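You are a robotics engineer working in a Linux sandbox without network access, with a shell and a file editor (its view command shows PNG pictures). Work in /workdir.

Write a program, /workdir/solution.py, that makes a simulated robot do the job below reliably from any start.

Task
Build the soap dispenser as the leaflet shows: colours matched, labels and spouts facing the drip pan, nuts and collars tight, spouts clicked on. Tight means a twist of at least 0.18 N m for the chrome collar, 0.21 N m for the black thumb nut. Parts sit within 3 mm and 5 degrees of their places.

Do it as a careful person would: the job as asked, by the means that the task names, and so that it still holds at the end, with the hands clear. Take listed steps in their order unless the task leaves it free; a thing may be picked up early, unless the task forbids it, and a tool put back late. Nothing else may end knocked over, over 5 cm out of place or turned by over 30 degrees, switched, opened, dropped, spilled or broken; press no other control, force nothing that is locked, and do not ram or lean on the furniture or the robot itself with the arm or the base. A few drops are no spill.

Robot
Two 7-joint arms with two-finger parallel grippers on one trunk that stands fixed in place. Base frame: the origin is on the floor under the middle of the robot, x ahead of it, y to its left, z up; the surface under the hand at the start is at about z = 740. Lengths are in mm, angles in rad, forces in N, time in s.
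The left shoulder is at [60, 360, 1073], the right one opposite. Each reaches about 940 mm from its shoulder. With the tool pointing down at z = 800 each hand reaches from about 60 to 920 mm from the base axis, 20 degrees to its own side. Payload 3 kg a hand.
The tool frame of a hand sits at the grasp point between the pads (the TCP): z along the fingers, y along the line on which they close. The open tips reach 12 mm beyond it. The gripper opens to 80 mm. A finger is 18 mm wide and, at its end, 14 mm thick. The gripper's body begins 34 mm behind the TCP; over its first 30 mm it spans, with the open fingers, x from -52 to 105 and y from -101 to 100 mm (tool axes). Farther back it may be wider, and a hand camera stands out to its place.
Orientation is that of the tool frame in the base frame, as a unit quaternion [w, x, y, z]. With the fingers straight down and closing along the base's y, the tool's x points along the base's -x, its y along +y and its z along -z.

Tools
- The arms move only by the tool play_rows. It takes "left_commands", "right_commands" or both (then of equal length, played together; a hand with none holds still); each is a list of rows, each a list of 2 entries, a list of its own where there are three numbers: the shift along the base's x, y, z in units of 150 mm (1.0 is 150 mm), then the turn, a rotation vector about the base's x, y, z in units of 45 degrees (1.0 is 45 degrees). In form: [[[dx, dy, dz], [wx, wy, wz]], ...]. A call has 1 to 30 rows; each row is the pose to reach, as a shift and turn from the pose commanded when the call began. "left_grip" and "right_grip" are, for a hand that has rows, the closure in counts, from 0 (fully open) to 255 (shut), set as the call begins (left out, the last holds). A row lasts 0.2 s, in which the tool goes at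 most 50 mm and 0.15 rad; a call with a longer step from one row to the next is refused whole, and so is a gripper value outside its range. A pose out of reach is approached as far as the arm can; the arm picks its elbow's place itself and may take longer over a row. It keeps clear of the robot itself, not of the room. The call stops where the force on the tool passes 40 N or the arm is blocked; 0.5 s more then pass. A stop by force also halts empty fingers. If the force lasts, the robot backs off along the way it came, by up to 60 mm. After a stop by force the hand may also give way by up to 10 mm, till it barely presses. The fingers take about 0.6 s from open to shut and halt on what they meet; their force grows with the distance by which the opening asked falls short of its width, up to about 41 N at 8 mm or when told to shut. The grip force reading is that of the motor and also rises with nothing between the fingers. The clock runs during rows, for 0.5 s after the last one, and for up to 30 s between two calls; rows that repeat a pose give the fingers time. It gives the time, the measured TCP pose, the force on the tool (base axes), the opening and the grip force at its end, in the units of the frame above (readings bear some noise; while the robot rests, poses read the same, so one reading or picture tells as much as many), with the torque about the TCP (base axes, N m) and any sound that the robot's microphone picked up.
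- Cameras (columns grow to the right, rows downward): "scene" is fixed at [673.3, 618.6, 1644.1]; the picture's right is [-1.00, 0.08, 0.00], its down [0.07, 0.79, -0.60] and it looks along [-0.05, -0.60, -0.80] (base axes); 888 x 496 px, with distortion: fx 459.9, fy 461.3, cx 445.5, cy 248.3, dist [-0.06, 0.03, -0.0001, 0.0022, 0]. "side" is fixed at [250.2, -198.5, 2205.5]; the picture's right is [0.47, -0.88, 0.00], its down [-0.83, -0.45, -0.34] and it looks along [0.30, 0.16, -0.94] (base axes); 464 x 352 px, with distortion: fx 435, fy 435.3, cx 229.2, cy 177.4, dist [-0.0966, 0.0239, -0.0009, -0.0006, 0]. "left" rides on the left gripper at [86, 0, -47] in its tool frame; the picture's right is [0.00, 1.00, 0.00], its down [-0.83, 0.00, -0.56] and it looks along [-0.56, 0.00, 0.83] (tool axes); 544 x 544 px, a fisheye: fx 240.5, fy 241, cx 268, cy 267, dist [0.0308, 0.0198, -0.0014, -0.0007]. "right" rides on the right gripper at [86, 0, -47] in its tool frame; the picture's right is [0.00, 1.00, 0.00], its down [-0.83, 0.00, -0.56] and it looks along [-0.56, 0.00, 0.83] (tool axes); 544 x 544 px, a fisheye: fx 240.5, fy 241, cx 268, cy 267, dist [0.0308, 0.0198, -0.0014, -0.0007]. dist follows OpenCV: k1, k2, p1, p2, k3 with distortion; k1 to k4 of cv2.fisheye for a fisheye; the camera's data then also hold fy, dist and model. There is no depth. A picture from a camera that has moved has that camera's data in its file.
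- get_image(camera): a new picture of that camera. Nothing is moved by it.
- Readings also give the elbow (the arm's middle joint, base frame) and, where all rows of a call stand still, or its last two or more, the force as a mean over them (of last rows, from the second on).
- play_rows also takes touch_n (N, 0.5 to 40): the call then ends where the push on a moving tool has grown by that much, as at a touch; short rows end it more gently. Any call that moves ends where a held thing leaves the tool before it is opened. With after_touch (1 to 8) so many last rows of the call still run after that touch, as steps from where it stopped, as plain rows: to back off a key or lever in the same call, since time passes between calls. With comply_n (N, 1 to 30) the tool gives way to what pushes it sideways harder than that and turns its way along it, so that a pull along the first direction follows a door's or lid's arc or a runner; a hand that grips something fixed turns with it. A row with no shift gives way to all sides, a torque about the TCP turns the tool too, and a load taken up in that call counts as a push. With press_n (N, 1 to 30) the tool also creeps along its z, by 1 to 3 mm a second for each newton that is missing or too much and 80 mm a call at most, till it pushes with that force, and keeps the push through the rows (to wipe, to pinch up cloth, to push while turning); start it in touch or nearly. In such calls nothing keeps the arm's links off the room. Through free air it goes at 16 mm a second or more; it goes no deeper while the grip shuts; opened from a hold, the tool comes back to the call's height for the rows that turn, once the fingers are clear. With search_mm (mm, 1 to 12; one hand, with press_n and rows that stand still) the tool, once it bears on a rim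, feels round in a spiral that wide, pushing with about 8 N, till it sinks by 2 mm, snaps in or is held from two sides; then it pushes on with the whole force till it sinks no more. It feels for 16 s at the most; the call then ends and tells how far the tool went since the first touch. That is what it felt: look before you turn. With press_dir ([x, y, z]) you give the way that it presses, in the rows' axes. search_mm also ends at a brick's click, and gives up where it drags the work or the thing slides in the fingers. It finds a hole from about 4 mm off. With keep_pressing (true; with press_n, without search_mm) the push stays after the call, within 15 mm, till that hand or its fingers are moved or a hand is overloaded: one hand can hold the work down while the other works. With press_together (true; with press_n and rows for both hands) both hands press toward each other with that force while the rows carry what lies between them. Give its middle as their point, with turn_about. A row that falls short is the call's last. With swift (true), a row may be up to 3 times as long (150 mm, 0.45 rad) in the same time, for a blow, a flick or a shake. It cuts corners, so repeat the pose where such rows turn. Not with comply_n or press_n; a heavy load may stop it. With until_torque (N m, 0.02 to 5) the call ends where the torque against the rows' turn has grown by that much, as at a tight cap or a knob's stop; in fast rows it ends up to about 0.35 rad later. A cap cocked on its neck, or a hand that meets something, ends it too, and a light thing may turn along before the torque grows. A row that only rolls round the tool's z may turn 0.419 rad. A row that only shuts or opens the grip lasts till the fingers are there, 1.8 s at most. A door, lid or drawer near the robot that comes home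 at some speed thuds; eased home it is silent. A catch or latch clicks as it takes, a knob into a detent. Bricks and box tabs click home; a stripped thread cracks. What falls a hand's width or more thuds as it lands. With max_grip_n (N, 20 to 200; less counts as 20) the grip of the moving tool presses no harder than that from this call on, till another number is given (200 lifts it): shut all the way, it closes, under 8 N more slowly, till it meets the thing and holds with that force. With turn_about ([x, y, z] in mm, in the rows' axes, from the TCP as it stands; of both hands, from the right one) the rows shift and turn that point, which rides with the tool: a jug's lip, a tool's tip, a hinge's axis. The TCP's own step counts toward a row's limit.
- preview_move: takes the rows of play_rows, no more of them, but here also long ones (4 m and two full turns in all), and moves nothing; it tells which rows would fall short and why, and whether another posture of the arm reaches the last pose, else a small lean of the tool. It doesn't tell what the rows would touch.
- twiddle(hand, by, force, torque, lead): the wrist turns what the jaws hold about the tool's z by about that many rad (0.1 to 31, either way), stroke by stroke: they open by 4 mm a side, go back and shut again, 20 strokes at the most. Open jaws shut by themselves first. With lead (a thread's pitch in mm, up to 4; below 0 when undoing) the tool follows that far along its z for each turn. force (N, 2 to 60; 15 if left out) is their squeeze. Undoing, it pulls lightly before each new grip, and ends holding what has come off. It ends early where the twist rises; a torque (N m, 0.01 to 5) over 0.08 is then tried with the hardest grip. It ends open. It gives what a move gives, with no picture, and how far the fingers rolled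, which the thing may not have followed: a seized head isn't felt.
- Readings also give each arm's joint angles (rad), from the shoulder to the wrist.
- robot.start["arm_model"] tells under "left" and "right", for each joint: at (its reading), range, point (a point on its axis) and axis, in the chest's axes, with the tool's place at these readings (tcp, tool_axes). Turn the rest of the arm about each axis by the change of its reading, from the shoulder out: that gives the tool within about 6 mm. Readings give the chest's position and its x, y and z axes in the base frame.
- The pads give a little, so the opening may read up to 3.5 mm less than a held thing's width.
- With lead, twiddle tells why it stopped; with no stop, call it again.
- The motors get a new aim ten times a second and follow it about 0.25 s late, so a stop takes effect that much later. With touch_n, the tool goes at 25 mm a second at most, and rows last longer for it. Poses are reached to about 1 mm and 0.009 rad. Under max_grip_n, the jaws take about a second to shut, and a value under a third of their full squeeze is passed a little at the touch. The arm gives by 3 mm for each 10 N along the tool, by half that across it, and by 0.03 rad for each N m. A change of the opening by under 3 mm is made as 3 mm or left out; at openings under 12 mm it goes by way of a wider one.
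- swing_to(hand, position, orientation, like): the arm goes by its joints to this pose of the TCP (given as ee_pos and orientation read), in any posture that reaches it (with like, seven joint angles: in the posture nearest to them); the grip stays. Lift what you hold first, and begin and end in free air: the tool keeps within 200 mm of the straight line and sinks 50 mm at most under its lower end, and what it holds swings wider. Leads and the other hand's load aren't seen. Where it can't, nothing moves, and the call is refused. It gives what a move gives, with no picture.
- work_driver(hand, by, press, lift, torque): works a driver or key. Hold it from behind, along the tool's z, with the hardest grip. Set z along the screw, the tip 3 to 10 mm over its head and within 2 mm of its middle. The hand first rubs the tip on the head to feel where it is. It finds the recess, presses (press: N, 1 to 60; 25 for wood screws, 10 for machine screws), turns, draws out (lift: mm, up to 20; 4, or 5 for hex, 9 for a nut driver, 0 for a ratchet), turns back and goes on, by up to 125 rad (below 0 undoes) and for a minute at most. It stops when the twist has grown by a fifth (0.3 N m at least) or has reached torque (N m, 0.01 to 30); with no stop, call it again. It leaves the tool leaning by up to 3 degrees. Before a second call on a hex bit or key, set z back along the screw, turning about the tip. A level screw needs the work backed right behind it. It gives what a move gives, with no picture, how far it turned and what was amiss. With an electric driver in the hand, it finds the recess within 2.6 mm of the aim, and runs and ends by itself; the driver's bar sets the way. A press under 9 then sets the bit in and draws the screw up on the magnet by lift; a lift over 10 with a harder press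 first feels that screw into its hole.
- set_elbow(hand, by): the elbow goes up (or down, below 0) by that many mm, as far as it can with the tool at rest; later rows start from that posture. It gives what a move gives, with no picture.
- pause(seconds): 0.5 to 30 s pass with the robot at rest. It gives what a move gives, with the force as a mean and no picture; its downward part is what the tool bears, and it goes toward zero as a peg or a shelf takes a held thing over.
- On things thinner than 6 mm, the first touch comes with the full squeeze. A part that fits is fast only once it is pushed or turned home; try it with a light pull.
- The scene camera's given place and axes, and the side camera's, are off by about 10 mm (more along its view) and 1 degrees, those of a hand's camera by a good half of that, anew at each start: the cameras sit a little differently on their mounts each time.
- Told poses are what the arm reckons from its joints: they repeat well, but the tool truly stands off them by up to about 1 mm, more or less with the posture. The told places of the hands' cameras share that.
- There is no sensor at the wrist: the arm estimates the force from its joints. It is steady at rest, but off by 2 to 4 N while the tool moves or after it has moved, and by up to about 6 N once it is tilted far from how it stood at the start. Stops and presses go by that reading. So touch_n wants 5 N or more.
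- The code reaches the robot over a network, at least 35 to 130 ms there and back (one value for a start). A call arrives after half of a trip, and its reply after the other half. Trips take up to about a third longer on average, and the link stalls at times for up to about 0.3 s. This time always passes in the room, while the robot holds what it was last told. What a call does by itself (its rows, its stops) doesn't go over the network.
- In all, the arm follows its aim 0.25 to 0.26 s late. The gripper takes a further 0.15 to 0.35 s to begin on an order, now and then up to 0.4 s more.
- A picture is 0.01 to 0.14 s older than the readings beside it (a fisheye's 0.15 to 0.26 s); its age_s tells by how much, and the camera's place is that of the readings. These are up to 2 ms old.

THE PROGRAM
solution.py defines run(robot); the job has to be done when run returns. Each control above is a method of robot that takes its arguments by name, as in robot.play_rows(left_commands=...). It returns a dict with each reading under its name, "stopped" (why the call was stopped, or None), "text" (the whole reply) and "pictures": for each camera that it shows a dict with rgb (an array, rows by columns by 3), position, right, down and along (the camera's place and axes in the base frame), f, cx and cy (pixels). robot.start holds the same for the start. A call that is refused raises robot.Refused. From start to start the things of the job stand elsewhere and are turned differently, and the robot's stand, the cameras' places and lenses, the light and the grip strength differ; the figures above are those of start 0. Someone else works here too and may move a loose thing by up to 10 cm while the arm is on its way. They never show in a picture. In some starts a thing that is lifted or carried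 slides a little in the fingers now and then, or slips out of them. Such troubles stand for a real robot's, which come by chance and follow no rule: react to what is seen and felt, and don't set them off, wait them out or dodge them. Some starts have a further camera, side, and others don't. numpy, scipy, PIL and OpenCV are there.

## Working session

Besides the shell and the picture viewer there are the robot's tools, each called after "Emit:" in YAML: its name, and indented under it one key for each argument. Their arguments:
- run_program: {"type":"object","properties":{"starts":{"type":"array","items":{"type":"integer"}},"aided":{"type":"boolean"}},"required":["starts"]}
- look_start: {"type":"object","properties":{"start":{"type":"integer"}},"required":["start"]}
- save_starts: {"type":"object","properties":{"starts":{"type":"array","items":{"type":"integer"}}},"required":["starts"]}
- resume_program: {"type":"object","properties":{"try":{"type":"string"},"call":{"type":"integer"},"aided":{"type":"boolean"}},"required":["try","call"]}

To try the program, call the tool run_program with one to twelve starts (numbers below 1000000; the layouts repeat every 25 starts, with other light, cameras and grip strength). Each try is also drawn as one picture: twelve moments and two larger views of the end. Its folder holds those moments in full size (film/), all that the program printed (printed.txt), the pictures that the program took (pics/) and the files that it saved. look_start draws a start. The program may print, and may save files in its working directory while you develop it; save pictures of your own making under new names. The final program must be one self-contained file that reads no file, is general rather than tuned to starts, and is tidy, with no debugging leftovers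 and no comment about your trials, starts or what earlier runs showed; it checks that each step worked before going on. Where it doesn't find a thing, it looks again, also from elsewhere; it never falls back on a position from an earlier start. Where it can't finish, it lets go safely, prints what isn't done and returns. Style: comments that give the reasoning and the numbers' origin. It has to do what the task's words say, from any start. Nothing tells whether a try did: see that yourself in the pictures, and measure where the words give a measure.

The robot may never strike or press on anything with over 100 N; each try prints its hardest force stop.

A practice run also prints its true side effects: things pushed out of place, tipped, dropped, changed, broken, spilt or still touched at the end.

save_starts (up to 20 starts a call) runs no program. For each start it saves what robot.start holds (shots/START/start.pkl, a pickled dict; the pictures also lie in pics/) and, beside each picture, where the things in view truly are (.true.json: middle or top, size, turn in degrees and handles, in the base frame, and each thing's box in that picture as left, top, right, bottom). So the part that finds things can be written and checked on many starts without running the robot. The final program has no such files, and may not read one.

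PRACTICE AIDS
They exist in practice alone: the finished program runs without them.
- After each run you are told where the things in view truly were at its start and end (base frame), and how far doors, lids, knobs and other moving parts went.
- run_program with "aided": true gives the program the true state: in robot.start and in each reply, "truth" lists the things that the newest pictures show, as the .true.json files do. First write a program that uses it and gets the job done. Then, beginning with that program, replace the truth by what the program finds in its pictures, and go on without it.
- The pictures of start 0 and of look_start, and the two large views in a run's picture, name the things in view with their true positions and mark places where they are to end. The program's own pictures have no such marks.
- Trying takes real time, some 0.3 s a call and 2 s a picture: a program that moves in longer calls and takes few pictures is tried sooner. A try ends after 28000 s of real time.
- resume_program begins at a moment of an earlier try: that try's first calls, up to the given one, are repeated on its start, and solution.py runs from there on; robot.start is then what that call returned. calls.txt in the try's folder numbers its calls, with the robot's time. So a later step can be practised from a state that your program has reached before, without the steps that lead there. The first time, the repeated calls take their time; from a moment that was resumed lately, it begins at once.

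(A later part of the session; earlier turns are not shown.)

```bash
cd /workdir && cat src/34_world.py
```

```text
# --------------------------------------------------------------------------------------------
# The robot's picture of the bench: which part is where.
# --------------------------------------------------------------------------------------------

# Doubts for fit(), in mm and degrees along and about x, y and z.
FLAT = (6, 6, 0.1, 0.05, 0.05, 8)          # it lies flat and may only have slid
FREE = (6, 6, 4, 6, 6, 8)
SNUG = (1.2, 1.2, 0.3, 0.3, 0.3, 1.5)      # it sits in its place, which leaves it a little play
CLOSE_UP = (9, 7, 5, 4, 3, 2, 1.5)         # reaches for fit(), in pixels, when the camera is near


class Part:
    def __init__(self, kind, colour=None, y=0.0):
        self.kind, self.shape, self.y = KINDS[kind], KINDS[kind].shape, y
        self.tone = colour or self.kind.tone
        self.name = f"{colour} {kind}" if colour else kind
        self.T = None                      # its pose; None while that isn't known
        self.last = None                   # where it was last known to be
        self.host = self.on_host = None    # the part that it goes on, and its place in that one's frame
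        self.fitted = False                # whether the hand felt it go into its place
        self.placed = self.tight = False   # whether it was seen there, and is screwed or clicked fast
        self.thread = THREADS[kind].sink if kind in THREADS else 0.0
        self.turned = 0.0                  # how far it has been screwed on
        self.retried = False               # whether its place has been measured anew
        self.misses = []                   # tool poses with which something went wrong
        self.ghosts = []                   # places where the fingers did not find it
        self.lose()

    def lose(self):
        self.last, self.T, self.placed = self.last if self.T is None else self.T, None, False
        self.views = []                    # the pictures that its pose is from
        self.inspected = False             # whether those were taken from close by, from several sides
        # Until its label is found: for each place where that may be, what was seen there.
        self.faces = None if self.kind.label is None else np.zeros((4, 2))

    def find(self, T, views):
        """Of the poses with the same outline, the one is taken that is turned least from the last."""
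        self.T, self.views = min(T @ self.kind.likes, key=lambda like: 0 if self.last is None else apart(like, self.last)[1]), views

    def off(self, T):
        """By how much a pose differs from the part's own, where that is most."""
        return np.linalg.norm(place(T, self.kind.skin) - place(self.T, self.kind.skin), axis=1).max()

    @property
    def done(self):
        return self.placed and (self.tight or not self.thread)

    @property
    def seat(self):
        """Its place; until it is tight, on top of its thread."""
        host = self.host.T if self.host.placed else self.host.seat
        if self.host.kind.name == "flask":                       # it may stand a little askew in its pocket
            host = pose(host[:3, 3], self.host.seat[:3, :3])
        return host @ self.on_host @ shift(0, 0, 0 if self.tight else self.thread)

    @property
    def sits(self):
        """Whether it is in its place as nearly as pictures tell; a thread may still be undone."""
        seat, fold = self.seat, self.kind.fold
        x, y, z = place(inverse(seat), self.T[:3, 3])
        yaw = wrap(fold * heading((inverse(seat) @ self.T)[:3, 0])) / max(fold, 1)
        return self.upright and np.hypot(x, y) < 2.5 and -2.5 - self.thread * (not self.tight) < z < 2.5 and abs(yaw) < 4 and self.faces is None

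    @property
    def upright(self):
        return self.T[2, 2] > np.cos(np.radians(4))

    @property
    def middle(self):
        return place(self.T, self.kind.middle)

    @property
    def solids(self):
        return self.shape.solids.at(self.T)


class World:
    def __init__(self):
        self.mat = types.SimpleNamespace(shape=mat_shape(), T=None)
        self.bench = bench_shape().solids
        self.leaflet, self.base, self.pan, self.grid, self.bar = map(Part, ("leaflet", "base", "pan", "grid", "bar"))
        self.tiles, self.flasks, self.spouts = ([Part(kind, colour, y) for colour, y in POCKETS.items()]
                                                for kind in ("tile", "flask", "spout"))
        self.pumps, self.collars = ([Part(kind) for _ in POCKETS] for kind in ("pump", "collar"))
        self.nuts = [Part("nut"), Part("nut")]
        # In the order in which they are looked for: what is easy to tell comes first.
        self.parts = [self.base, self.bar, self.leaflet, *self.tiles, *self.pumps, *self.flasks, self.pan,
                      self.grid, *self.spouts, *self.nuts, *self.collars]
        self.reliefs = {}

    def known(self, *without):
        return [part for part in self.parts if part.T is not None and part not in without]

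    def solids(self, *without):
        return sum((part.solids for part in self.known(*without)), self.bench.at(self.mat.T))

    @contextlib.contextmanager
    def supposing(self, poses):
        """For a while, take parts to be at other poses, or (None) not to be there at all."""
        before = {part: part.T for part in poses}
        for part in poses:
            part.T = poses[part]
        yield
        for part in poses:
            part.T = before[part]

    def loose(self, *without):
        return [part for part in self.known(self.leaflet, *without) if not part.placed]

    def holders(self, part):
        """The part's poses in the free holders for its kind."""
        poses = [self.mat.T @ shift(at) for at in HOLDERS.get(part.kind.name, ())]
        return [T for T in poses if all(np.linalg.norm(other.middle - place(T, part.kind.middle)) > 25 for other in self.known(part))]

    def locked(self, part):
        """Whether a part is held fast by a thread or a click, its own or that of a part over it."""
        over = {"flask": self.nuts, "bar": self.nuts, "pump": [collar for collar in self.collars if collar.host is part.host]}
        return any(other.tight for other in over.get(part.kind.name, [part]))

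    def relief(self, *without):
        """The relief of all that is known; that of the bench and the last one made are kept."""
        key = b"".join(part.T.tobytes() for part in self.known(*without))
        if self.reliefs.get("key") != key:
            if self.reliefs.get("mat") is not self.mat.T:
                self.reliefs.update(mat=self.mat.T, bench=Relief(self.bench.at(self.mat.T)).z)
            loose = sum((part.solids for part in self.known(*without)), Solids())
            self.reliefs.update(key=key, all=Relief(loose, self.reliefs["bench"]))
        return self.reliefs["all"]

    def ground(self, *without):
        """The height on which a thing may rest at given points: the relief without its thin walls."""
        level = cv2.morphologyEx(self.relief(*without).z, cv2.MORPH_OPEN, np.ones((11, 11)))
        return Relief(Solids(), np.maximum(level, TABLE)).at

    def best_views(self, part, T, views, count=6):
        """The views that show a part at this pose largest."""
        others, points = self.solids(part), place(T, part.shape.edges[::len(part.shape.edges) // 12 + 1, :3])
        worth = [(view.sees(points) & ~others.hide(points, view.eye, -1)).mean()
                 / np.linalg.norm(points.mean(0) - view.eye) ** 2 for view in views]
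        return [views[k] for k in np.argsort(worth)[::-1][:count] if worth[k] > 0.1 * max(worth)]

    def witness(self, part, T, views):
        """From 0 for no sign of a part at this pose to 1 for every edge in its place; and how much
        of its edges is in view, in points as seen from 200 mm."""
        others = self.solids(part)
        agreement, weight = np.sum([(0, 0)] + [view.evidence(part.shape, T, others, part.tone) for view in views], axis=0)
        return agreement / (weight + 3), weight

    def evidence(self, part, T, views):
        return self.witness(part, T, views)[0]

    def refine(self, part, T, views, doubt, reaches=(5, 4, 3, 2, 1.5), axes=np.eye(3)):
        """Fit a part from a guess some mm off. Gives (evidence, pose)."""
        others = self.solids(part)
        if part.tone in HUES and doubt[0] > 3:                   # the edge of a colour is found from farther off
            T = fit(part.shape, T, views, others, doubt, pose(place(T, part.kind.middle), axes), (14, 10, 7), part.tone)
        T = fit(part.shape, T, views, others, doubt, pose(place(T, part.kind.middle), axes), reaches)
        return self.evidence(part, T, views), T

    def move(self, part, T):
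        """Note that a part has moved, with all that sits on it."""
        for other in self.known():
            if other.placed and other.host is part:
                self.move(other, T @ inverse(part.T) @ other.T)
        part.T = T

    def refine_base(self, views):
        """Fit the base together with all that sits on it, which hides much of it. Gives (evidence, pose)."""
        whole, placed = Shape(), [part for part in self.known() if part.placed]
        for part in placed:
            whole.join(part.shape, inverse(self.base.T) @ part.T)
        others = self.solids(*placed)
        T = fit(whole, self.base.T, views, others, FLAT, reaches=CLOSE_UP)
        agreement, weight = np.sum([view.evidence(whole, T, others) for view in views], axis=0)
        return agreement / (weight + 3), T

    def label_shares(self, part, views):
        """For each place where a part's label may be: how much of it was seen bare, and at all."""
        shares, others = np.zeros((4, 2)), self.solids(part)
        for (k, face), view in itertools.product(enumerate(part.T @ part.kind.likes), views):
            points = place(face, part.kind.label)
            sight = view.eye - points.mean((0, 1))
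            square_on, uv, points = -face[:3, 0] @ unit(sight), view.project(points), points.reshape(-1, 3)
            weight = (view.sees(points) & ~others.hide(points, view.eye, 3)) * square_on * 200 ** 2 / (sight @ sight)
            if part.kind.name == "flask" and square_on > 0.25:
                shares[k] += np.mean(weight * sample(view.tones[part.tone], uv).ravel() / 255), weight.mean()
            elif part.kind.name == "tile" and weight.min() > 0.9:                # only close-ups show its letters
                # White letters make the colour's paleness go up and down along the row: by 0.045 or
                # more, against 0.02 on a bare face.
                rgb = sample(view.image, uv).mean(0)
                paleness = rgb.min(1) / (rgb.max(1) + 1)
                rough = np.std(paleness - ndimage.gaussian_filter1d(paleness, 3))
                shares[k] += weight.mean() * np.array([np.exp(-(rough / 0.027) ** 2), 1])
        return shares

    def find_label(self, part, views):
        """Turn a part's pose to put the label where it is likeliest. That is sure once the label is
        seen, or three of its four places are seen bare."""
        likes = part.kind.likes
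        bare, weight = (faces := part.faces + self.label_shares(part, views)).T
        # A label shows under a sixth of the flask's colour; a bare face, even with glare, over a quarter.
        share = np.where(weight > 0.08, bare / (weight + 1e-9), 0.23)
        turned = np.array([apart(part.T @ like, part.T if part.last is None else part.last)[1] for like in likes])
        best = likes[np.argmin(share + 1e-5 * turned)]
        part.T, part.faces = part.T @ best, faces[[np.abs(likes - best @ like).sum((1, 2)).argmin() for like in likes]]
        if share.min() < 0.2 or (share > 0.26).sum() == 3:
            part.faces = None

    def examine(self, part, T, views, ground):
        """Fit a part as lying flat and, on uneven ground, also as leaning. Gives (evidence, pose)."""
        skin, middle = place(T, part.kind.skin), place(T, part.kind.middle)
        heights = ground(middle + (skin - middle) * 1.2)
        heights = heights[heights < skin[:, 2].min() + 25]
        if not len(heights):
            return 0.0, T
        results = [self.refine_resting(part, shift(0, 0, z - skin[:, 2].min()) @ T, views, ground, FLAT)
                   for z in {np.percentile(heights, share, method="nearest") for share in (30, 70)}]
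        if np.ptp(heights) > 3:
            results.append(self.refine_resting(part, settle(part.kind, T, ground), views, ground))
        if part.last is not None and (self.relief(part).at(skin) - ground(skin)).max() > 3:      # it fell on thin walls
            results.append(self.refine_resting(part, settle(part.kind, T, self.relief(part).at), views, ground))
        return max(results, key=lambda result: result[0])

    def refine_resting(self, part, T, views, ground, doubt=FREE):
        """Fit a part that has to end on the ground, neither over nor in it, and leaning by under 50
        degrees. A fit that is free in all six ways has to do a little better than a flat one."""
        evidence, T = self.refine(part, T, views, doubt)
        skin = place(T, part.kind.skin)
        floating = np.percentile(skin[:, 2] - self.relief(part).at(skin, 1), 1)
        sunk = np.percentile(ground(skin, -3) - skin[:, 2], 98)
        toppled = part.kind.nearest_rest(T)[2, :3] @ T[2, :3] < 0.64
        return evidence - 0.02 * (doubt is FREE) - 0.03 * max(floating - 2, 0) - 0.08 * max(sunk - 2, 0) - toppled, T

    def polish(self, part, evidence, T, views, ground):
        """A fit can catch on the wrong edges: try again from around it while that helps."""
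        for _ in range(3):
            rest = part.kind.nearest_rest(T)
            R, middle = T @ inverse(rest), place(T, part.kind.middle)
            along, across = np.ptp(place(rest, part.kind.skin), axis=0)[:2] / 12 + 4
            hops = [shift(k * along, 0, 0) for k in (1, -1)] + [shift(0, k * across, 0) for k in (1, -1)]
            if part.kind.looks or rest[2, 2] < 0.9:
                hops += [turn(Z, k * min(25, 800 / part.kind.radius)) for k in (1, -1)]
            level = shift(middle) @ swing(R[:3, 2], Z) @ pose(axes=R[:3, :3])
            results = [self.examine(part, level @ hop @ pose(axes=rest[:3, :3]) @ shift(-part.kind.middle), views, ground)
                       for hop in hops]
            if R[2, 2] < 0.99:
                results += [self.refine_resting(part, about(middle, turn(axis, k)) @ T, views, ground)
                            for axis in (X, Y) for k in (0, 10, -10)]
            best = max(results, key=lambda result: result[0])
            if best[0] < evidence + 0.015:
                break
            evidence, T = best
        return evidence, T

    def caught(self, part, views):
        """Fits for a part that was last over a holder or its own place: in it, or caught on top of it."""
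        entry = part.kind.entry
        for T in self.holders(part) + ([part.seat] if part.host and part.host.placed else []):
            if np.linalg.norm((T - part.last)[:2, 3]) < 100 and (near := self.best_views(part, T, views)):
                for height, doubt in ((0, FLAT), (0, FREE), (entry / 2, FREE), (entry, FREE)):
                    evidence, fitted = self.refine(part, raised(T, height), near, doubt)
                    # An empty place has some edges like the part's own, so it takes more to count.
                    yield evidence - 0.05 - 0.03 * (doubt is FREE), fitted, near

    def search(self, parts, views, low, high, strict=1.0):
        """Look for lost parts between two corners (x, y); those that are found get their pose."""
        ground = self.ground()
        flat = Layers(views, low, high, ground)
        # A part that leans on a step has its foot on the lower ground beside it.
        lowest = lambda cells: ndimage.minimum_filter(ground(cells), 29)
        stepped = Layers(views, low, high, lowest)
        by_a_step = np.ptp([f(flat.cells[..., 2], 15) for f in (ndimage.minimum_filter, ndimage.maximum_filter)], axis=0) > 3
        for part in parts:
            kind, results = part.kind, []

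            def merit(result):
                evidence, T, _ = result
                return evidence - 0.06 * sum(np.linalg.norm(place(T, kind.middle) - ghost) < 8 for ghost in part.ghosts)

            def consider(layers, rest, count, fitter, allowed=True):
                span = 360 if rest[2, 2] ** 2 < 0.99 else 360 / kind.looks if kind.looks else 1
                # The turn between two tries moves the part's end by under two cells.
                yaws = np.arange(0, span, min(200 / kind.radius, 12))
                seeds = [seed for seed in layers.find(part.shape, rest, yaws, part.tone, 14, allowed)
                         if not self.collides(part, seed[1], 0.12)]
                for score, T in seeds[:count]:
                    near = self.best_views(part, T, views)
                    if near and score > 0.4 * seeds[0][0]:
                        evidence, T = fitter(part, T, near, ground)
                        if not self.collides(part, T):
                            # It is likeliest upright, and not on top of something else.
                            perched = place(T, kind.skin)[:, 2].min() > TABLE + MAT + 3
                            results.append((evidence - 0.03 * (1 - T[2, 2]) - 0.12 * perched * (part.last is None), T, near))
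                results.sort(key=merit, reverse=True)

            if part.last is not None and (near := self.best_views(part, part.last, views)):
                evidence, T = self.refine_resting(part, part.last, near, ground)
                results += [] if self.collides(part, T) else [(evidence, T, near)]
            for rest in kind.unheld:
                consider(flat, rest, 4 if rest[2, 2] > 0.9 else 2, self.examine)
            if not results or merit(results[0]) < kind.seen + 0.15:
                if kind.radius < 45:
                    for degrees, axis in itertools.product((22, 44, 66), (X, -X, Y, -Y) if kind.looks else (X,)):
                        consider(stepped, kind.resting(turn(axis, degrees)), 2, self.refine_resting, by_a_step)
                else:                      # a long part may bridge two things as high as the base
                    consider(flat, raised(kind.unheld[0], 12), 2, self.examine)
            if results and results[0][0] > 0.5 * kind.seen:
                results[0] = *self.polish(part, *results[0], ground), results[0][2]
            if part.last is not None:
                results += self.caught(part, views)
            if results and merit(best := max(results, key=merit)) > strict * kind.seen:
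                part.find(*best[1:])

    def collides(self, part, T, share=0.04):
        """Whether more than a share of a part at this pose would be inside others, or it is off the table."""
        bench = self.bench.at(self.mat.T)
        others = sum((other.solids for other in self.known(part)), bench.only(slice(2, None)))
        skin = place(T, part.kind.skin[::len(part.kind.skin) // 150 + 1])
        on_table = bench.only([0]).distance(np.r_[skin.mean(0)[:2], TABLE - 1][None])[0] < 0
        distance = others.distance(skin)
        middles = np.reshape([other.middle for other in self.known(part)], (-1, 3))
        swallows = (part.shape.solids.at(T).distance(middles) < -4).any()
        return not on_table or swallows or (distance < -1).mean() > share or (distance < 1).mean() > 0.4 + share

    def find_mat(self, views):
        """Roughly, as the place where a teal rectangle of its size fits best. Gives how well, up to 1."""
        cells = np.stack(np.meshgrid(np.arange(350, 1250, 5.0), np.arange(-950, 950, 5.0), [TABLE + MAT], indexing="ij"), -1)[:, :, 0]
        teal, total = np.zeros((2, *cells.shape[:2]), np.float32)
        for view in views:
            weight = view.sees(cells.reshape(-1, 3), 4).reshape(total.shape) * (400 / np.linalg.norm(cells - view.eye, axis=-1)) ** 4
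            teal, total = teal + weight * sample(view.tones["teal"], view.project(cells)) / 255, total + weight
        teal, best = (teal / (total + 0.003)).astype(np.float32), 0
        patch = np.stack(np.meshgrid(*[np.arange(-460, 461, 5.0)] * 2, [-1], indexing="ij"), -1).reshape(-1, 3)
        for yaw in range(-15, 16, 3):
            distance = self.mat.shape.solids.at(turn(Z, yaw)).distance(patch).reshape(185, 185)
            # Teal counts most just inside the rim, and against it just outside.
            pattern = np.where(distance < 0, 1 + 2 * (distance > -25), -3 * (distance < 25))
            score = cv2.filter2D(teal, -1, (pattern / pattern[distance < 0].sum()).astype(np.float32), borderType=cv2.BORDER_CONSTANT)
            if score.max() > best:
                best, self.mat.T = score.max(), shift(cells.reshape(-1, 3)[score.argmax()]) @ turn(Z, yaw)
        return best

    def find_leaflet(self, views):
        """Its print, slid down the slope to the table, falls on the line of its foot."""
        behind = place(self.mat.T, (260, 0, 80))
        views = [view for view in views if np.linalg.norm(view.project(behind) - view.centre) < 190]
        x, y, z = place(inverse(self.mat.T), triangulate(views)).T
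        foot = x - (z + MAT) / np.tan(np.radians(60))
        keep = (foot > 150) & (foot < 300) & (z > 10) & (np.abs(y) < 400)
        if keep.sum() > 20:
            slope, at_middle = siegelslopes(foot[keep], y[keep])
            middle = np.percentile(y[keep & (np.abs(foot - slope * y - at_middle) < 4)], [1, 99]).mean()
            self.leaflet.T = self.mat.T @ shift(at_middle + slope * middle, middle, -MAT) @ turn(Z, -np.degrees(np.arctan(slope)))


def settle(kind, T, ground):
    """Let a part down onto uneven ground: tip it, with its top kept in place, while its middle sinks."""
    skin = kind.skin[::len(kind.skin) // 400 + 1]
    top = place(T, kind.middle)
    top[2] = place(T, skin)[:, 2].max()
    for limit in (0.15, 0.15, 0.08, 0.03):
        points = place(T, skin)
        arm, room = points - points.mean(0), points[:, 2] - ground(points)
        keep = room > -12                  # what is higher than that stands beside it, not under it
        if not keep.any():
            break
        sink, *tip = linprog([1, 0, 0], -np.c_[room * 0 + 1, arm[:, 1], -arm[:, 0]][keep], room[keep],
                             bounds=[(None, None), (-limit, limit), (-limit, limit)]).x
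        T = about(np.r_[top[:2], points[:, 2].mean()] if limit < 0.1 else top, screw(np.r_[0, 0, 0, tip, 0])) @ T
        T = shift(0, 0, points[:, 2].mean() + sink - place(T, skin)[:, 2].mean()) @ T
    return T
```

```bash
cd /workdir && cat src/40_arm.py src/55_scout.py
```

```text
# --------------------------------------------------------------------------------------------
# The arms.
# --------------------------------------------------------------------------------------------

DOWN = turn(Y, 180)          # fingers straight down, the camera on the robot's side
ROW_MM, ROW_DEG, ROWS = 48.0, 8.3, 30      # a little under play_rows' 50 mm and 0.15 rad


def tool_at(position, yaw=0.0, pointing=-Z):
    """A tool pose: turned by yaw about the vertical, then leaned to point the given way."""
    return shift(position) @ swing(-Z, pointing) @ turn(Z, yaw) @ DOWN


def leaning(degrees, towards):
    """The direction that leans from straight down by so much, towards the given heading."""
    a, b = np.radians([degrees, towards])
    return np.array([np.sin(a) * np.cos(b), np.sin(a) * np.sin(b), -np.cos(a)])


def between(A, B, step=ROW_MM, angle=ROW_DEG):
    """Poses on the straight way from A (left out) to B."""
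    distance, degrees = apart(A, B)
    n = max(1, int(np.ceil(max(distance / step, degrees / angle))))
    way = np.r_[B[:3, 3] - A[:3, 3], rotation_vector(B @ inverse(A))]
    return [about(A[:3, 3], screw(way * k / n)) @ A for k in range(1, n + 1)]


class Arm:
    """One arm: what it can reach, and its moves. All arms share the latest readings."""

    # From arm_model: shoulder to elbow and elbow to wrist, the wrist's offset from the tool's
    # axis, how far behind the TCP that is, and the forearm's slant against its own joint axis.
    UPPER, FORE, OFFSET, BEHIND, SLANT = 326.6, 392.8, 88.0, 207.0, 12.1

    def __init__(self, robot, readings, name, model):
        self.robot, self.readings, self.name = robot, readings, name
        self.side = 1 if name == "left" else -1
        self.shoulder = np.add(readings["chest position"], model["point"][1])
        self.last_joint = np.array(model["range"][6])
        self.camera = Camera()
        self.view = None                   # its camera's latest picture
        self.part = self.hold = None       # what it holds, and that part's pose in the tool's frame
        self.width = 0.0                   # of that part, between the pads

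    def read(self, key):
        return self.readings[f"{self.name}_{key}"]

    @property
    def told(self):
        w, *v = self.read("orientation")
        return pose(self.read("ee_pos"), Rotation.from_quat([*v, w]).as_matrix())

    @property
    def pose(self):
        return self.camera.drift @ self.told

    @property
    def gap(self):
        return self.read("finger_gap")

    @property
    def holding(self):
        """The opening may read 3.5 mm under a held thing's width; empty jaws shut to 0."""
        return max(self.width - 4.5, 0.8) < self.gap < self.width + 2.5 and self.read("finger_force") > 8

    def twist(self, T):
        """The tool's yaw against the arm's own plane, which the last joint has to make up."""
        x, z = T[..., :3, 0], T[..., :3, 2]
        level = x - (x[..., 2:] / (z[..., 2:] - 1.000001)) * (z - Z)
        out = T[..., :3, 3] - self.BEHIND * z - self.shoulder
        degrees = np.degrees(np.arctan2(-level[..., 1], -level[..., 0]) - np.arctan2(out[..., 1], out[..., 0]))
        middle = self.side * np.degrees(self.last_joint.mean())
        return middle + wrap(degrees - middle)

    def posture(self, T):
        """For tool poses: mm of reach to spare, degrees to spare at the wrist, the wrist's place."""
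        z = T[..., :3, 2]
        out = T[..., :3, 3] - self.BEHIND * z - self.shoulder
        across = out - z * (out * z).sum(-1, keepdims=True)
        wrist = out - self.OFFSET * unit(across)
        span = np.linalg.norm(wrist, axis=-1)
        spare = self.UPPER + self.FORE - span
        cosine = (span ** 2 + self.FORE ** 2 - self.UPPER ** 2) / (2 * span * self.FORE)
        forearm = np.degrees(np.arcsin(wrist[..., 2] / span) - np.arccos(np.clip(cosine, -1, 1))) - self.SLANT
        pitch = np.degrees(np.arctan2(z[..., 2], (z * unit(out * [1, 1, 0])).sum(-1)))
        pitch = np.where(pitch > 0, pitch - 360, pitch)
        lean = np.degrees(np.arccos(np.clip(-z[..., 2], -1, 1)))
        # A lean is partly made by the forearm's roll, which uses up some of the last joint's range.
        half = np.degrees(np.ptp(self.last_joint)) / 2
        roll = half - np.abs(self.twist(T) - self.side * np.degrees(self.last_joint.mean())) - 0.3 * lean
        # The sixth joint lets the tool point up to 33 degrees beyond the forearm.
        return spare, np.minimum(roll, 33 - (pitch - forearm)), wrist + self.shoulder

    def reaches(self, T, spare=3.5):
        """Within 15 degrees of a joint's end the arm starts to give up position for turn."""
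        length, degrees, _ = self.posture(T)
        return (length >= spare) & (degrees >= 15)

    def drawn_in(self, T, spare=3.5):
        """The pose, moved towards the shoulder as far as it takes to bring it within reach."""
        for _ in range(3):
            T = shift(unit((self.shoulder - T[:3, 3]) * [1, 1, 0]) * max(spare - self.posture(T)[0], 0)) @ T
        return T

    def sweep(self, A, B):
        """Poses from A (left out) to B through free air: the long way round where the wrist needs
        it, and drawn in towards the shoulder where the straight way is out of reach."""
        twists = self.twist(A), self.twist(B)
        n = max(1, np.linalg.norm(B[:3, 3] - A[:3, 3]) / ROW_MM, abs(twists[1] - twists[0]) / 20,
                angle_between(A[:3, 2], B[:3, 2]) / 10)
        share = np.linspace(0, 1, 4 * int(np.ceil(n)) + 1)
        wanted = min(12, self.posture(A)[0], self.posture(B)[0])
        fine = [A]
        for s in share[1:-1]:
            T = tool_at(A[:3, 3] * (1 - s) + B[:3, 3] * s, 0, A[:3, 2] * (1 - s) + B[:3, 2] * s)
            fine.append(self.drawn_in(T @ turn(Z, self.twist(T) - twists[0] * (1 - s) - twists[1] * s), wanted))
        return self.pace(fine + [B])

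    @staticmethod
    def pace(fine):
        """Rows as long as are allowed, evenly along a finely given way."""
        steps = [apart(A, B) for A, B in zip(fine, fine[1:])]
        time = np.cumsum([0] + [max(d / ROW_MM, a / ROW_DEG, 1e-9) for d, a in steps])
        rows = []
        for t in np.linspace(0, time[-1], int(np.ceil(time[-1])) + 1)[1:]:
            k = min(np.searchsorted(time, t), len(time) - 1)
            A, B = fine[k - 1], fine[k]
            way = np.r_[B[:3, 3] - A[:3, 3], rotation_vector(B @ inverse(A))]
            rows.append(about(A[:3, 3], screw(way * (t - time[k - 1]) / (time[k] - time[k - 1]))) @ A)
        return rows

    def play(self, poses, gap=None, **options):
        """Go through the poses. Returns why the arm stopped, or None. The rows are reckoned from the
        measured pose, which takes out what the arm fell short by; under load its aim stays ahead."""
        origin, heard = self.pose, []
        for first in range(0, len(poses), ROWS):
            batch = poses[first:first + ROWS]
            rows = [[((T[:3, 3] - origin[:3, 3]) / 150).tolist(),
                     (rotation_vector(T @ inverse(origin)) / (np.pi / 4)).tolist()] for T in batch]
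            if gap is not None:
                options[self.name + "_grip"] = int(round(255 * (1 - gap / 80)))
            reply = self.robot.play_rows(**{self.name + "_commands": rows}, **options)
            heard.append(reply.get("heard") or "")
            self.readings.update(reply, heard=" ".join(heard))
            if reply["stopped"]:
                return reply["stopped"]
            origin = batch[-1]
        return None

    def line(self, T, step=ROW_MM, rest=0, **options):
        return self.play(between(self.pose, T, step) + [T] * rest, **options)

    def roll(self, degrees, step, pitch, **options):
        """Turn clockwise about the vertical, sinking with a thread. No error in the pose is taken
        out: against a part that is held, that would drag the base along."""
        start, angles = self.pose, np.linspace(0, degrees, int(np.ceil(abs(degrees) / step)) + 1)[1:]
        return self.play([shift(0, 0, -pitch * a / 360) @ about(start[:3, 3], turn(Z, -a)) @ start for a in angles], **options)

    def grip(self, gap, **options):
        return self.play([self.pose], gap=gap, **options)

    def feel(self):
        """Press down and feel round in a spiral, till what is held sinks into its place."""
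        return self.play([self.pose] * 3, press_n=8, search_mm=3, press_dir=[0, 0, -1])

    @property
    def skew(self):
        """How far the upper arm is rolled (rad). posture() takes the elbow to be straight up, at 0."""
        return abs(self.read("joint angles")[2])

    def straighten(self):
        """Bring the elbow back up; the arm's own choice lets it wander off in the course of many moves."""
        pose = dict(position=self.read("ee_pos"), orientation=self.read("orientation"))
        self.readings.update(self.robot.swing_to(hand=self.name, like=[-0.6, 0.1, 0, 2.1, 0, 1, -0.6], **pose))


# --------------------------------------------------------------------------------------------
# Getting about, and looking for things.
# --------------------------------------------------------------------------------------------

HIGH = TABLE + 160           # an empty hand travels with its tips over a flask, wherever that is put


class Trouble(Exception):
    """A step did not go as it should. The message tells what was seen or felt."""


class Slip(Trouble):
    def __init__(self):
        super().__init__("it slipped out of the fingers")


class Missing(Trouble):
    """A part was looked for everywhere in vain."""


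class Scout:
    """Moves the hands through free air, and keeps the world up to date with their cameras."""

    # For the left hand, from the mat's middle: x, y, height, yaw, lean and its heading. The right
    # hand does the same mirrored. Together they see each spot of the table from several sides.
    SURVEY = ((-75, 130, 212, 0, 0, 0), (-35, 70, 202, -10, 22, 0), (-65, 400, 222, 20, 0, 0),
              (-15, 330, 222, 70, 12, 90), (5, 330, 227, -90, 0, 0), (-75, 130, 187, -90, 25, -90),
              (-65, 220, 197, -140, 22, 90), (15, 190, 237, -180, 0, 0))

    def __init__(self, robot):
        self.robot, self.readings, self.world = robot, dict(robot.start), World()
        self.arms = [Arm(robot, self.readings, name, robot.start["arm_model"][name]) for name in ("left", "right")]
        self.planner = Planner(self.world, self.arms)
        self.surveys = 0

    def travel(self, arm, T, gap=None, rest=0):
        if self.world.mat.T is None:
            rows = arm.sweep(arm.pose, T)
        elif arm.part:
            # A load is carried low, unless something whose place isn't known may be in its way.
            load = place(arm.hold, arm.part.kind.skin[::len(arm.part.kind.skin) // 200 + 1])
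            hanging = -(load @ T[2, :3]).min()
            rows = self.planner.route(arm, T, load, HIGH - 30 + hanging if self.missing() else 0)
        else:
            rows = self.planner.route(arm, T, lowest=HIGH)
        stopped = arm.play(rows + [T] * rest, gap)
        if arm.part and not arm.holding:
            raise Slip()
        if apart(arm.pose, T)[0] > 5:
            raise Trouble(f"the {arm.name} hand did not get there ({stopped})")

    def park(self, arm):
        """Beside the robot, out of the other arm's way and clear of the table."""
        T = tool_at((520, arm.side * 670, 1030))
        if max(apart(arm.pose, T)) > 5:
            self.travel(arm, T)
        if arm.skew > 0.35:
            arm.straighten()

    def look(self, arm, T=None, gap=None):
        """A picture from where the hand is, or from a pose. A picture is up to 0.26 s old, so the
        hand rests for two rows first."""
        if T is not None:
            self.park(self.arms[arm is self.arms[0]])
            if arm.skew > 0.8 and not arm.part and arm.pose[2, 2] < -0.98:
                self.park(arm)
            self.travel(arm, T, gap, rest=2)
        arm.view = View(self.robot.get_image(camera=arm.name)["pictures"][arm.name], arm.camera, arm.told, arm.gap)
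        return arm.view

    def survey(self):
        """Pictures of the whole table; each time from somewhat other places."""
        views, (dx, dy, spin) = [], ((0, 0, 0), (-40, -60, 25), (25, 50, -25))[self.surveys % 3]
        self.surveys += 1
        for arm in self.arms:
            for x, y, z, yaw, lean, towards in self.SURVEY:
                T = tool_at(place(self.world.mat.T, (x + dx, arm.side * (y + dy), z)), arm.side * (yaw + spin), leaning(lean, arm.side * towards))
                T = arm.drawn_in(T, 12)
                if arm.reaches(T):
                    views.append(self.look(arm, T, 80))
        return views

    def missing(self):
        return [part for part in self.world.parts
                if part.T is None and part not in (self.world.leaflet, *(arm.part for arm in self.arms))]

    def search_table(self, views, strict=1.0):
        x, y, _ = self.world.mat.T[:3, 3]
        self.world.search(self.missing(), views, (x - 203, y - 570), (x + 262, y + 570), strict)
        self.find_labels(views)

    def find_labels(self, views):
        for part in self.world.known():
            if part.faces is not None:
                self.world.find_label(part, views)

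    def begin(self):
        """Find the mat, learn from it how the cameras sit, and find the kit."""
        world, views = self.world, []
        for x, y, z in ((470, 430, 1020), (560, 250, 1080), (560, 560, 1080)):
            views += [self.look(arm, tool_at((x, arm.side * y, z))) for arm in self.arms]
            if world.find_mat(views) > 0.25:
                break
            world.mat.T = None
        else:
            raise Trouble("the mat is not to be seen")
        views, mat, base, bar = self.survey(), world.mat, world.base, world.bar
        calibrate(views, [mat], lambda thing: Solids(), (30, 20, 12, 8, 5, 4), "teal")
        calibrate(views, [mat], lambda thing: Solids(), (5, 4, 3, 3, 2))
        # The kit comes with the base in the mat's middle and with the bar, the tiles and the pumps
        # in their holders. That is tried first; what isn't seen there is searched for like the rest.
        base.T, bar.T = mat.T @ shift(35, 0, 12), world.holders(bar)[0]
        others = lambda thing: world.solids(thing)
        calibrate(views, [mat, base, bar], others, (5, 4, 4, 3, 3, 2.5, 2, 2))
        for arm in self.arms:
            centre_on_pads(arm.camera, views)
        calibrate(views, [mat, base, bar], others, (4, 3, 2.5, 2, 2), mounts=False)
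        world.find_leaflet(views)
        for part in (base, bar, *world.tiles, *world.pumps):
            for T in world.holders(part) if part.T is None else [part.T]:
                near = world.best_views(part, T, views)
                evidence, T = world.refine(part, T, near, FLAT) if near else (0, T)
                part.T = None
                if evidence > part.kind.seen:
                    part.find(T, near)
                    break
        self.search_table(views)

    def look_round(self, points, count, heights, normals=None, without=None):
        """Pictures of the points from different sides, with the TCP at any of the heights."""
        world, centre, choices = self.world, points.mean(0), []
        others, relief = world.solids(without), world.relief()
        for arm in self.arms:
            tools = np.array([arm.drawn_in(tool_at((*centre[:2], z), yaw) @ shift(back, 0, 0), 10)
                              for yaw in range(0, 360, 30) for z in heights for back in (0, 45)])
            room = np.isfinite(self.planner.cost(arm, raised(tools, -15), 70, 90, 15, relief))
            for T in tools[room]:
                view = arm.view.moved(T)
                sight = view.eye - points
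                square_on = 1 if normals is None else np.maximum((unit(sight) * normals).sum(1) - 0.25, 0)
                worth = (view.sees(points) & ~others.hide(points, view.eye, 2)) * square_on / (sight ** 2).sum(1)
                if worth.any():
                    choices.append([worth, unit(view.eye - centre), arm, T])
        chosen, need = [], np.ones(len(points))
        while choices and len(chosen) < count:
            # What has been seen matters less from then on, and a change of arms takes time.
            best = max(choices, key=lambda c: c[0] @ need * (1 if any(c[2] is d[2] for d in chosen) else 0.7))
            chosen.append(best)
            need[best[0] > 0] *= 0.5
            choices = [c for c in choices if angle_between(c[1], best[1]) > 28]
        return [self.look(arm, T, 80) for _, _, arm, T in sorted(chosen, key=lambda c: (c[2] is not chosen[0][2], c[2].twist(c[3])))]

    def review(self, point):
        """Look at all that is within reach of a drop or of someone's 10 cm from a point. What is
        no longer where it was is searched for there, with all else that is missing."""
        world = self.world
        spots = np.array([(point[0] + x, point[1] + y, 0) for x in range(-120, 121, 40) for y in range(-120, 121, 40)], float)
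        spots[:, 2] = world.relief().at(spots) + 8
        views = self.look_round(spots[spots[:, 2] > TABLE], 5, (HIGH, HIGH + 45))
        self.confirm([part for part in world.known() if np.linalg.norm((part.middle - point)[:2]) < 120 + part.kind.radius], views)
        world.search([part for part in self.missing() if part.last is not None], views, point[:2] - 200, point[:2] + 200)
        self.find_labels(views)

    def confirm(self, parts, views):
        """Fit parts anew. Those count as lost whose place is well in view and bears no sign of them."""
        world = self.world
        if world.base in parts and world.base.placed:
            evidence, T = world.refine_base(views)
            if evidence > world.base.kind.seen and world.base.off(T) > 1.5:
                world.move(world.base, T)
        for part in parts:
            near = world.best_views(part, part.T, views)
            if near and part not in (world.base, world.leaflet) and not world.locked(part):
                evidence, T = world.refine(part, part.T, near, SNUG if part.placed else FLAT)
                if evidence > part.kind.seen:
                    if not part.placed and part.off(T) > 2:
                        part.T, part.views, part.inspected = T, near, False
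                elif evidence < (0.4 if part.placed else 0.8) * part.kind.seen and world.witness(part, T, near)[1] > 30:
                    part.lose()

    def measure_hosts(self, part):
        """Measure from several sides where the base stands, and the part on it that this one goes on."""
        world, base = self.world, self.world.base
        points = place(base.T, base.shape.edges[::10, :3])
        views = self.look_round(np.vstack([points, place(part.seat, part.shape.edges[::10, :3])]), 4, (HIGH, HIGH + 45), without=base)
        evidence, T = world.refine_base(views)
        if evidence < base.kind.seen:
            # What stands on the base is left out of the search for it, and then moved with it.
            views = self.survey()
            with world.supposing({other: None for other in world.known() if other.placed}):
                world.search([base], views, points.mean(0)[:2] - 280, points.mean(0)[:2] + 280)
                T = base.T
            if T is None:
                raise Missing("the base is nowhere to be seen")
        world.move(base, T)
        if part.host is not base:
            world.move(part.host, world.refine(part.host, part.host.T, views, SNUG)[1])

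    def find(self, part):
        """Look for a lost part: first round the place where it was, then twice over the whole table.
        In the end a fainter sign of it will do, as it is looked at closely before it is touched."""
        if part.T is None and part.last is not None:
            self.review(place(part.last, part.kind.middle))
        for strict in (1.0, 0.75):
            if part.T is None:
                self.search_table(self.survey(), strict)
        if part.T is None:
            raise Missing("it is nowhere to be seen")

    def close_ups(self, part):
        top = place(part.T, part.kind.skin)[:, 2].max()
        return self.look_round(place(part.T, part.shape.edges[::len(part.shape.edges) // 20 + 1, :3]), 3,
                               top + np.array([45, 80, 120, 160]), without=part)

    def inspect(self, part, views=None):
        """How a part leans or lies is only told well enough from close by."""
        views, middle, wide = views or self.close_ups(part), part.middle, 45 + part.kind.radius
        part.last, part.T = part.T, None
        self.world.search([part], views, middle[:2] - wide, middle[:2] + wide, 0.85)
        if part.T is None:
            part.ghosts.append(middle)
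            part.lose()
            raise Trouble("it is not where it was")
        part.inspected = len(views) > 1
        self.find_labels(views)

    def look_at_face(self, part, face):
        """A picture of the place where the label is if the part has this pose."""
        points = place(face, part.kind.label.reshape(-1, 3)[::4])
        return self.look_round(points, 1, points[:, 2].mean() + np.array([40, 80, 125]), -face[:3, 0], part)

    def look_for_label(self, part):
        """Look at the places that have not been seen well, until the label is found."""
        for face in part.T @ part.kind.likes:
            k = np.abs(part.T @ part.kind.likes - face).sum((1, 2)).argmin()      # the pose turns as more is seen
            if part.faces is not None and part.faces[k, 1] < 0.15:
                self.find_labels(self.look_at_face(part, face))
```

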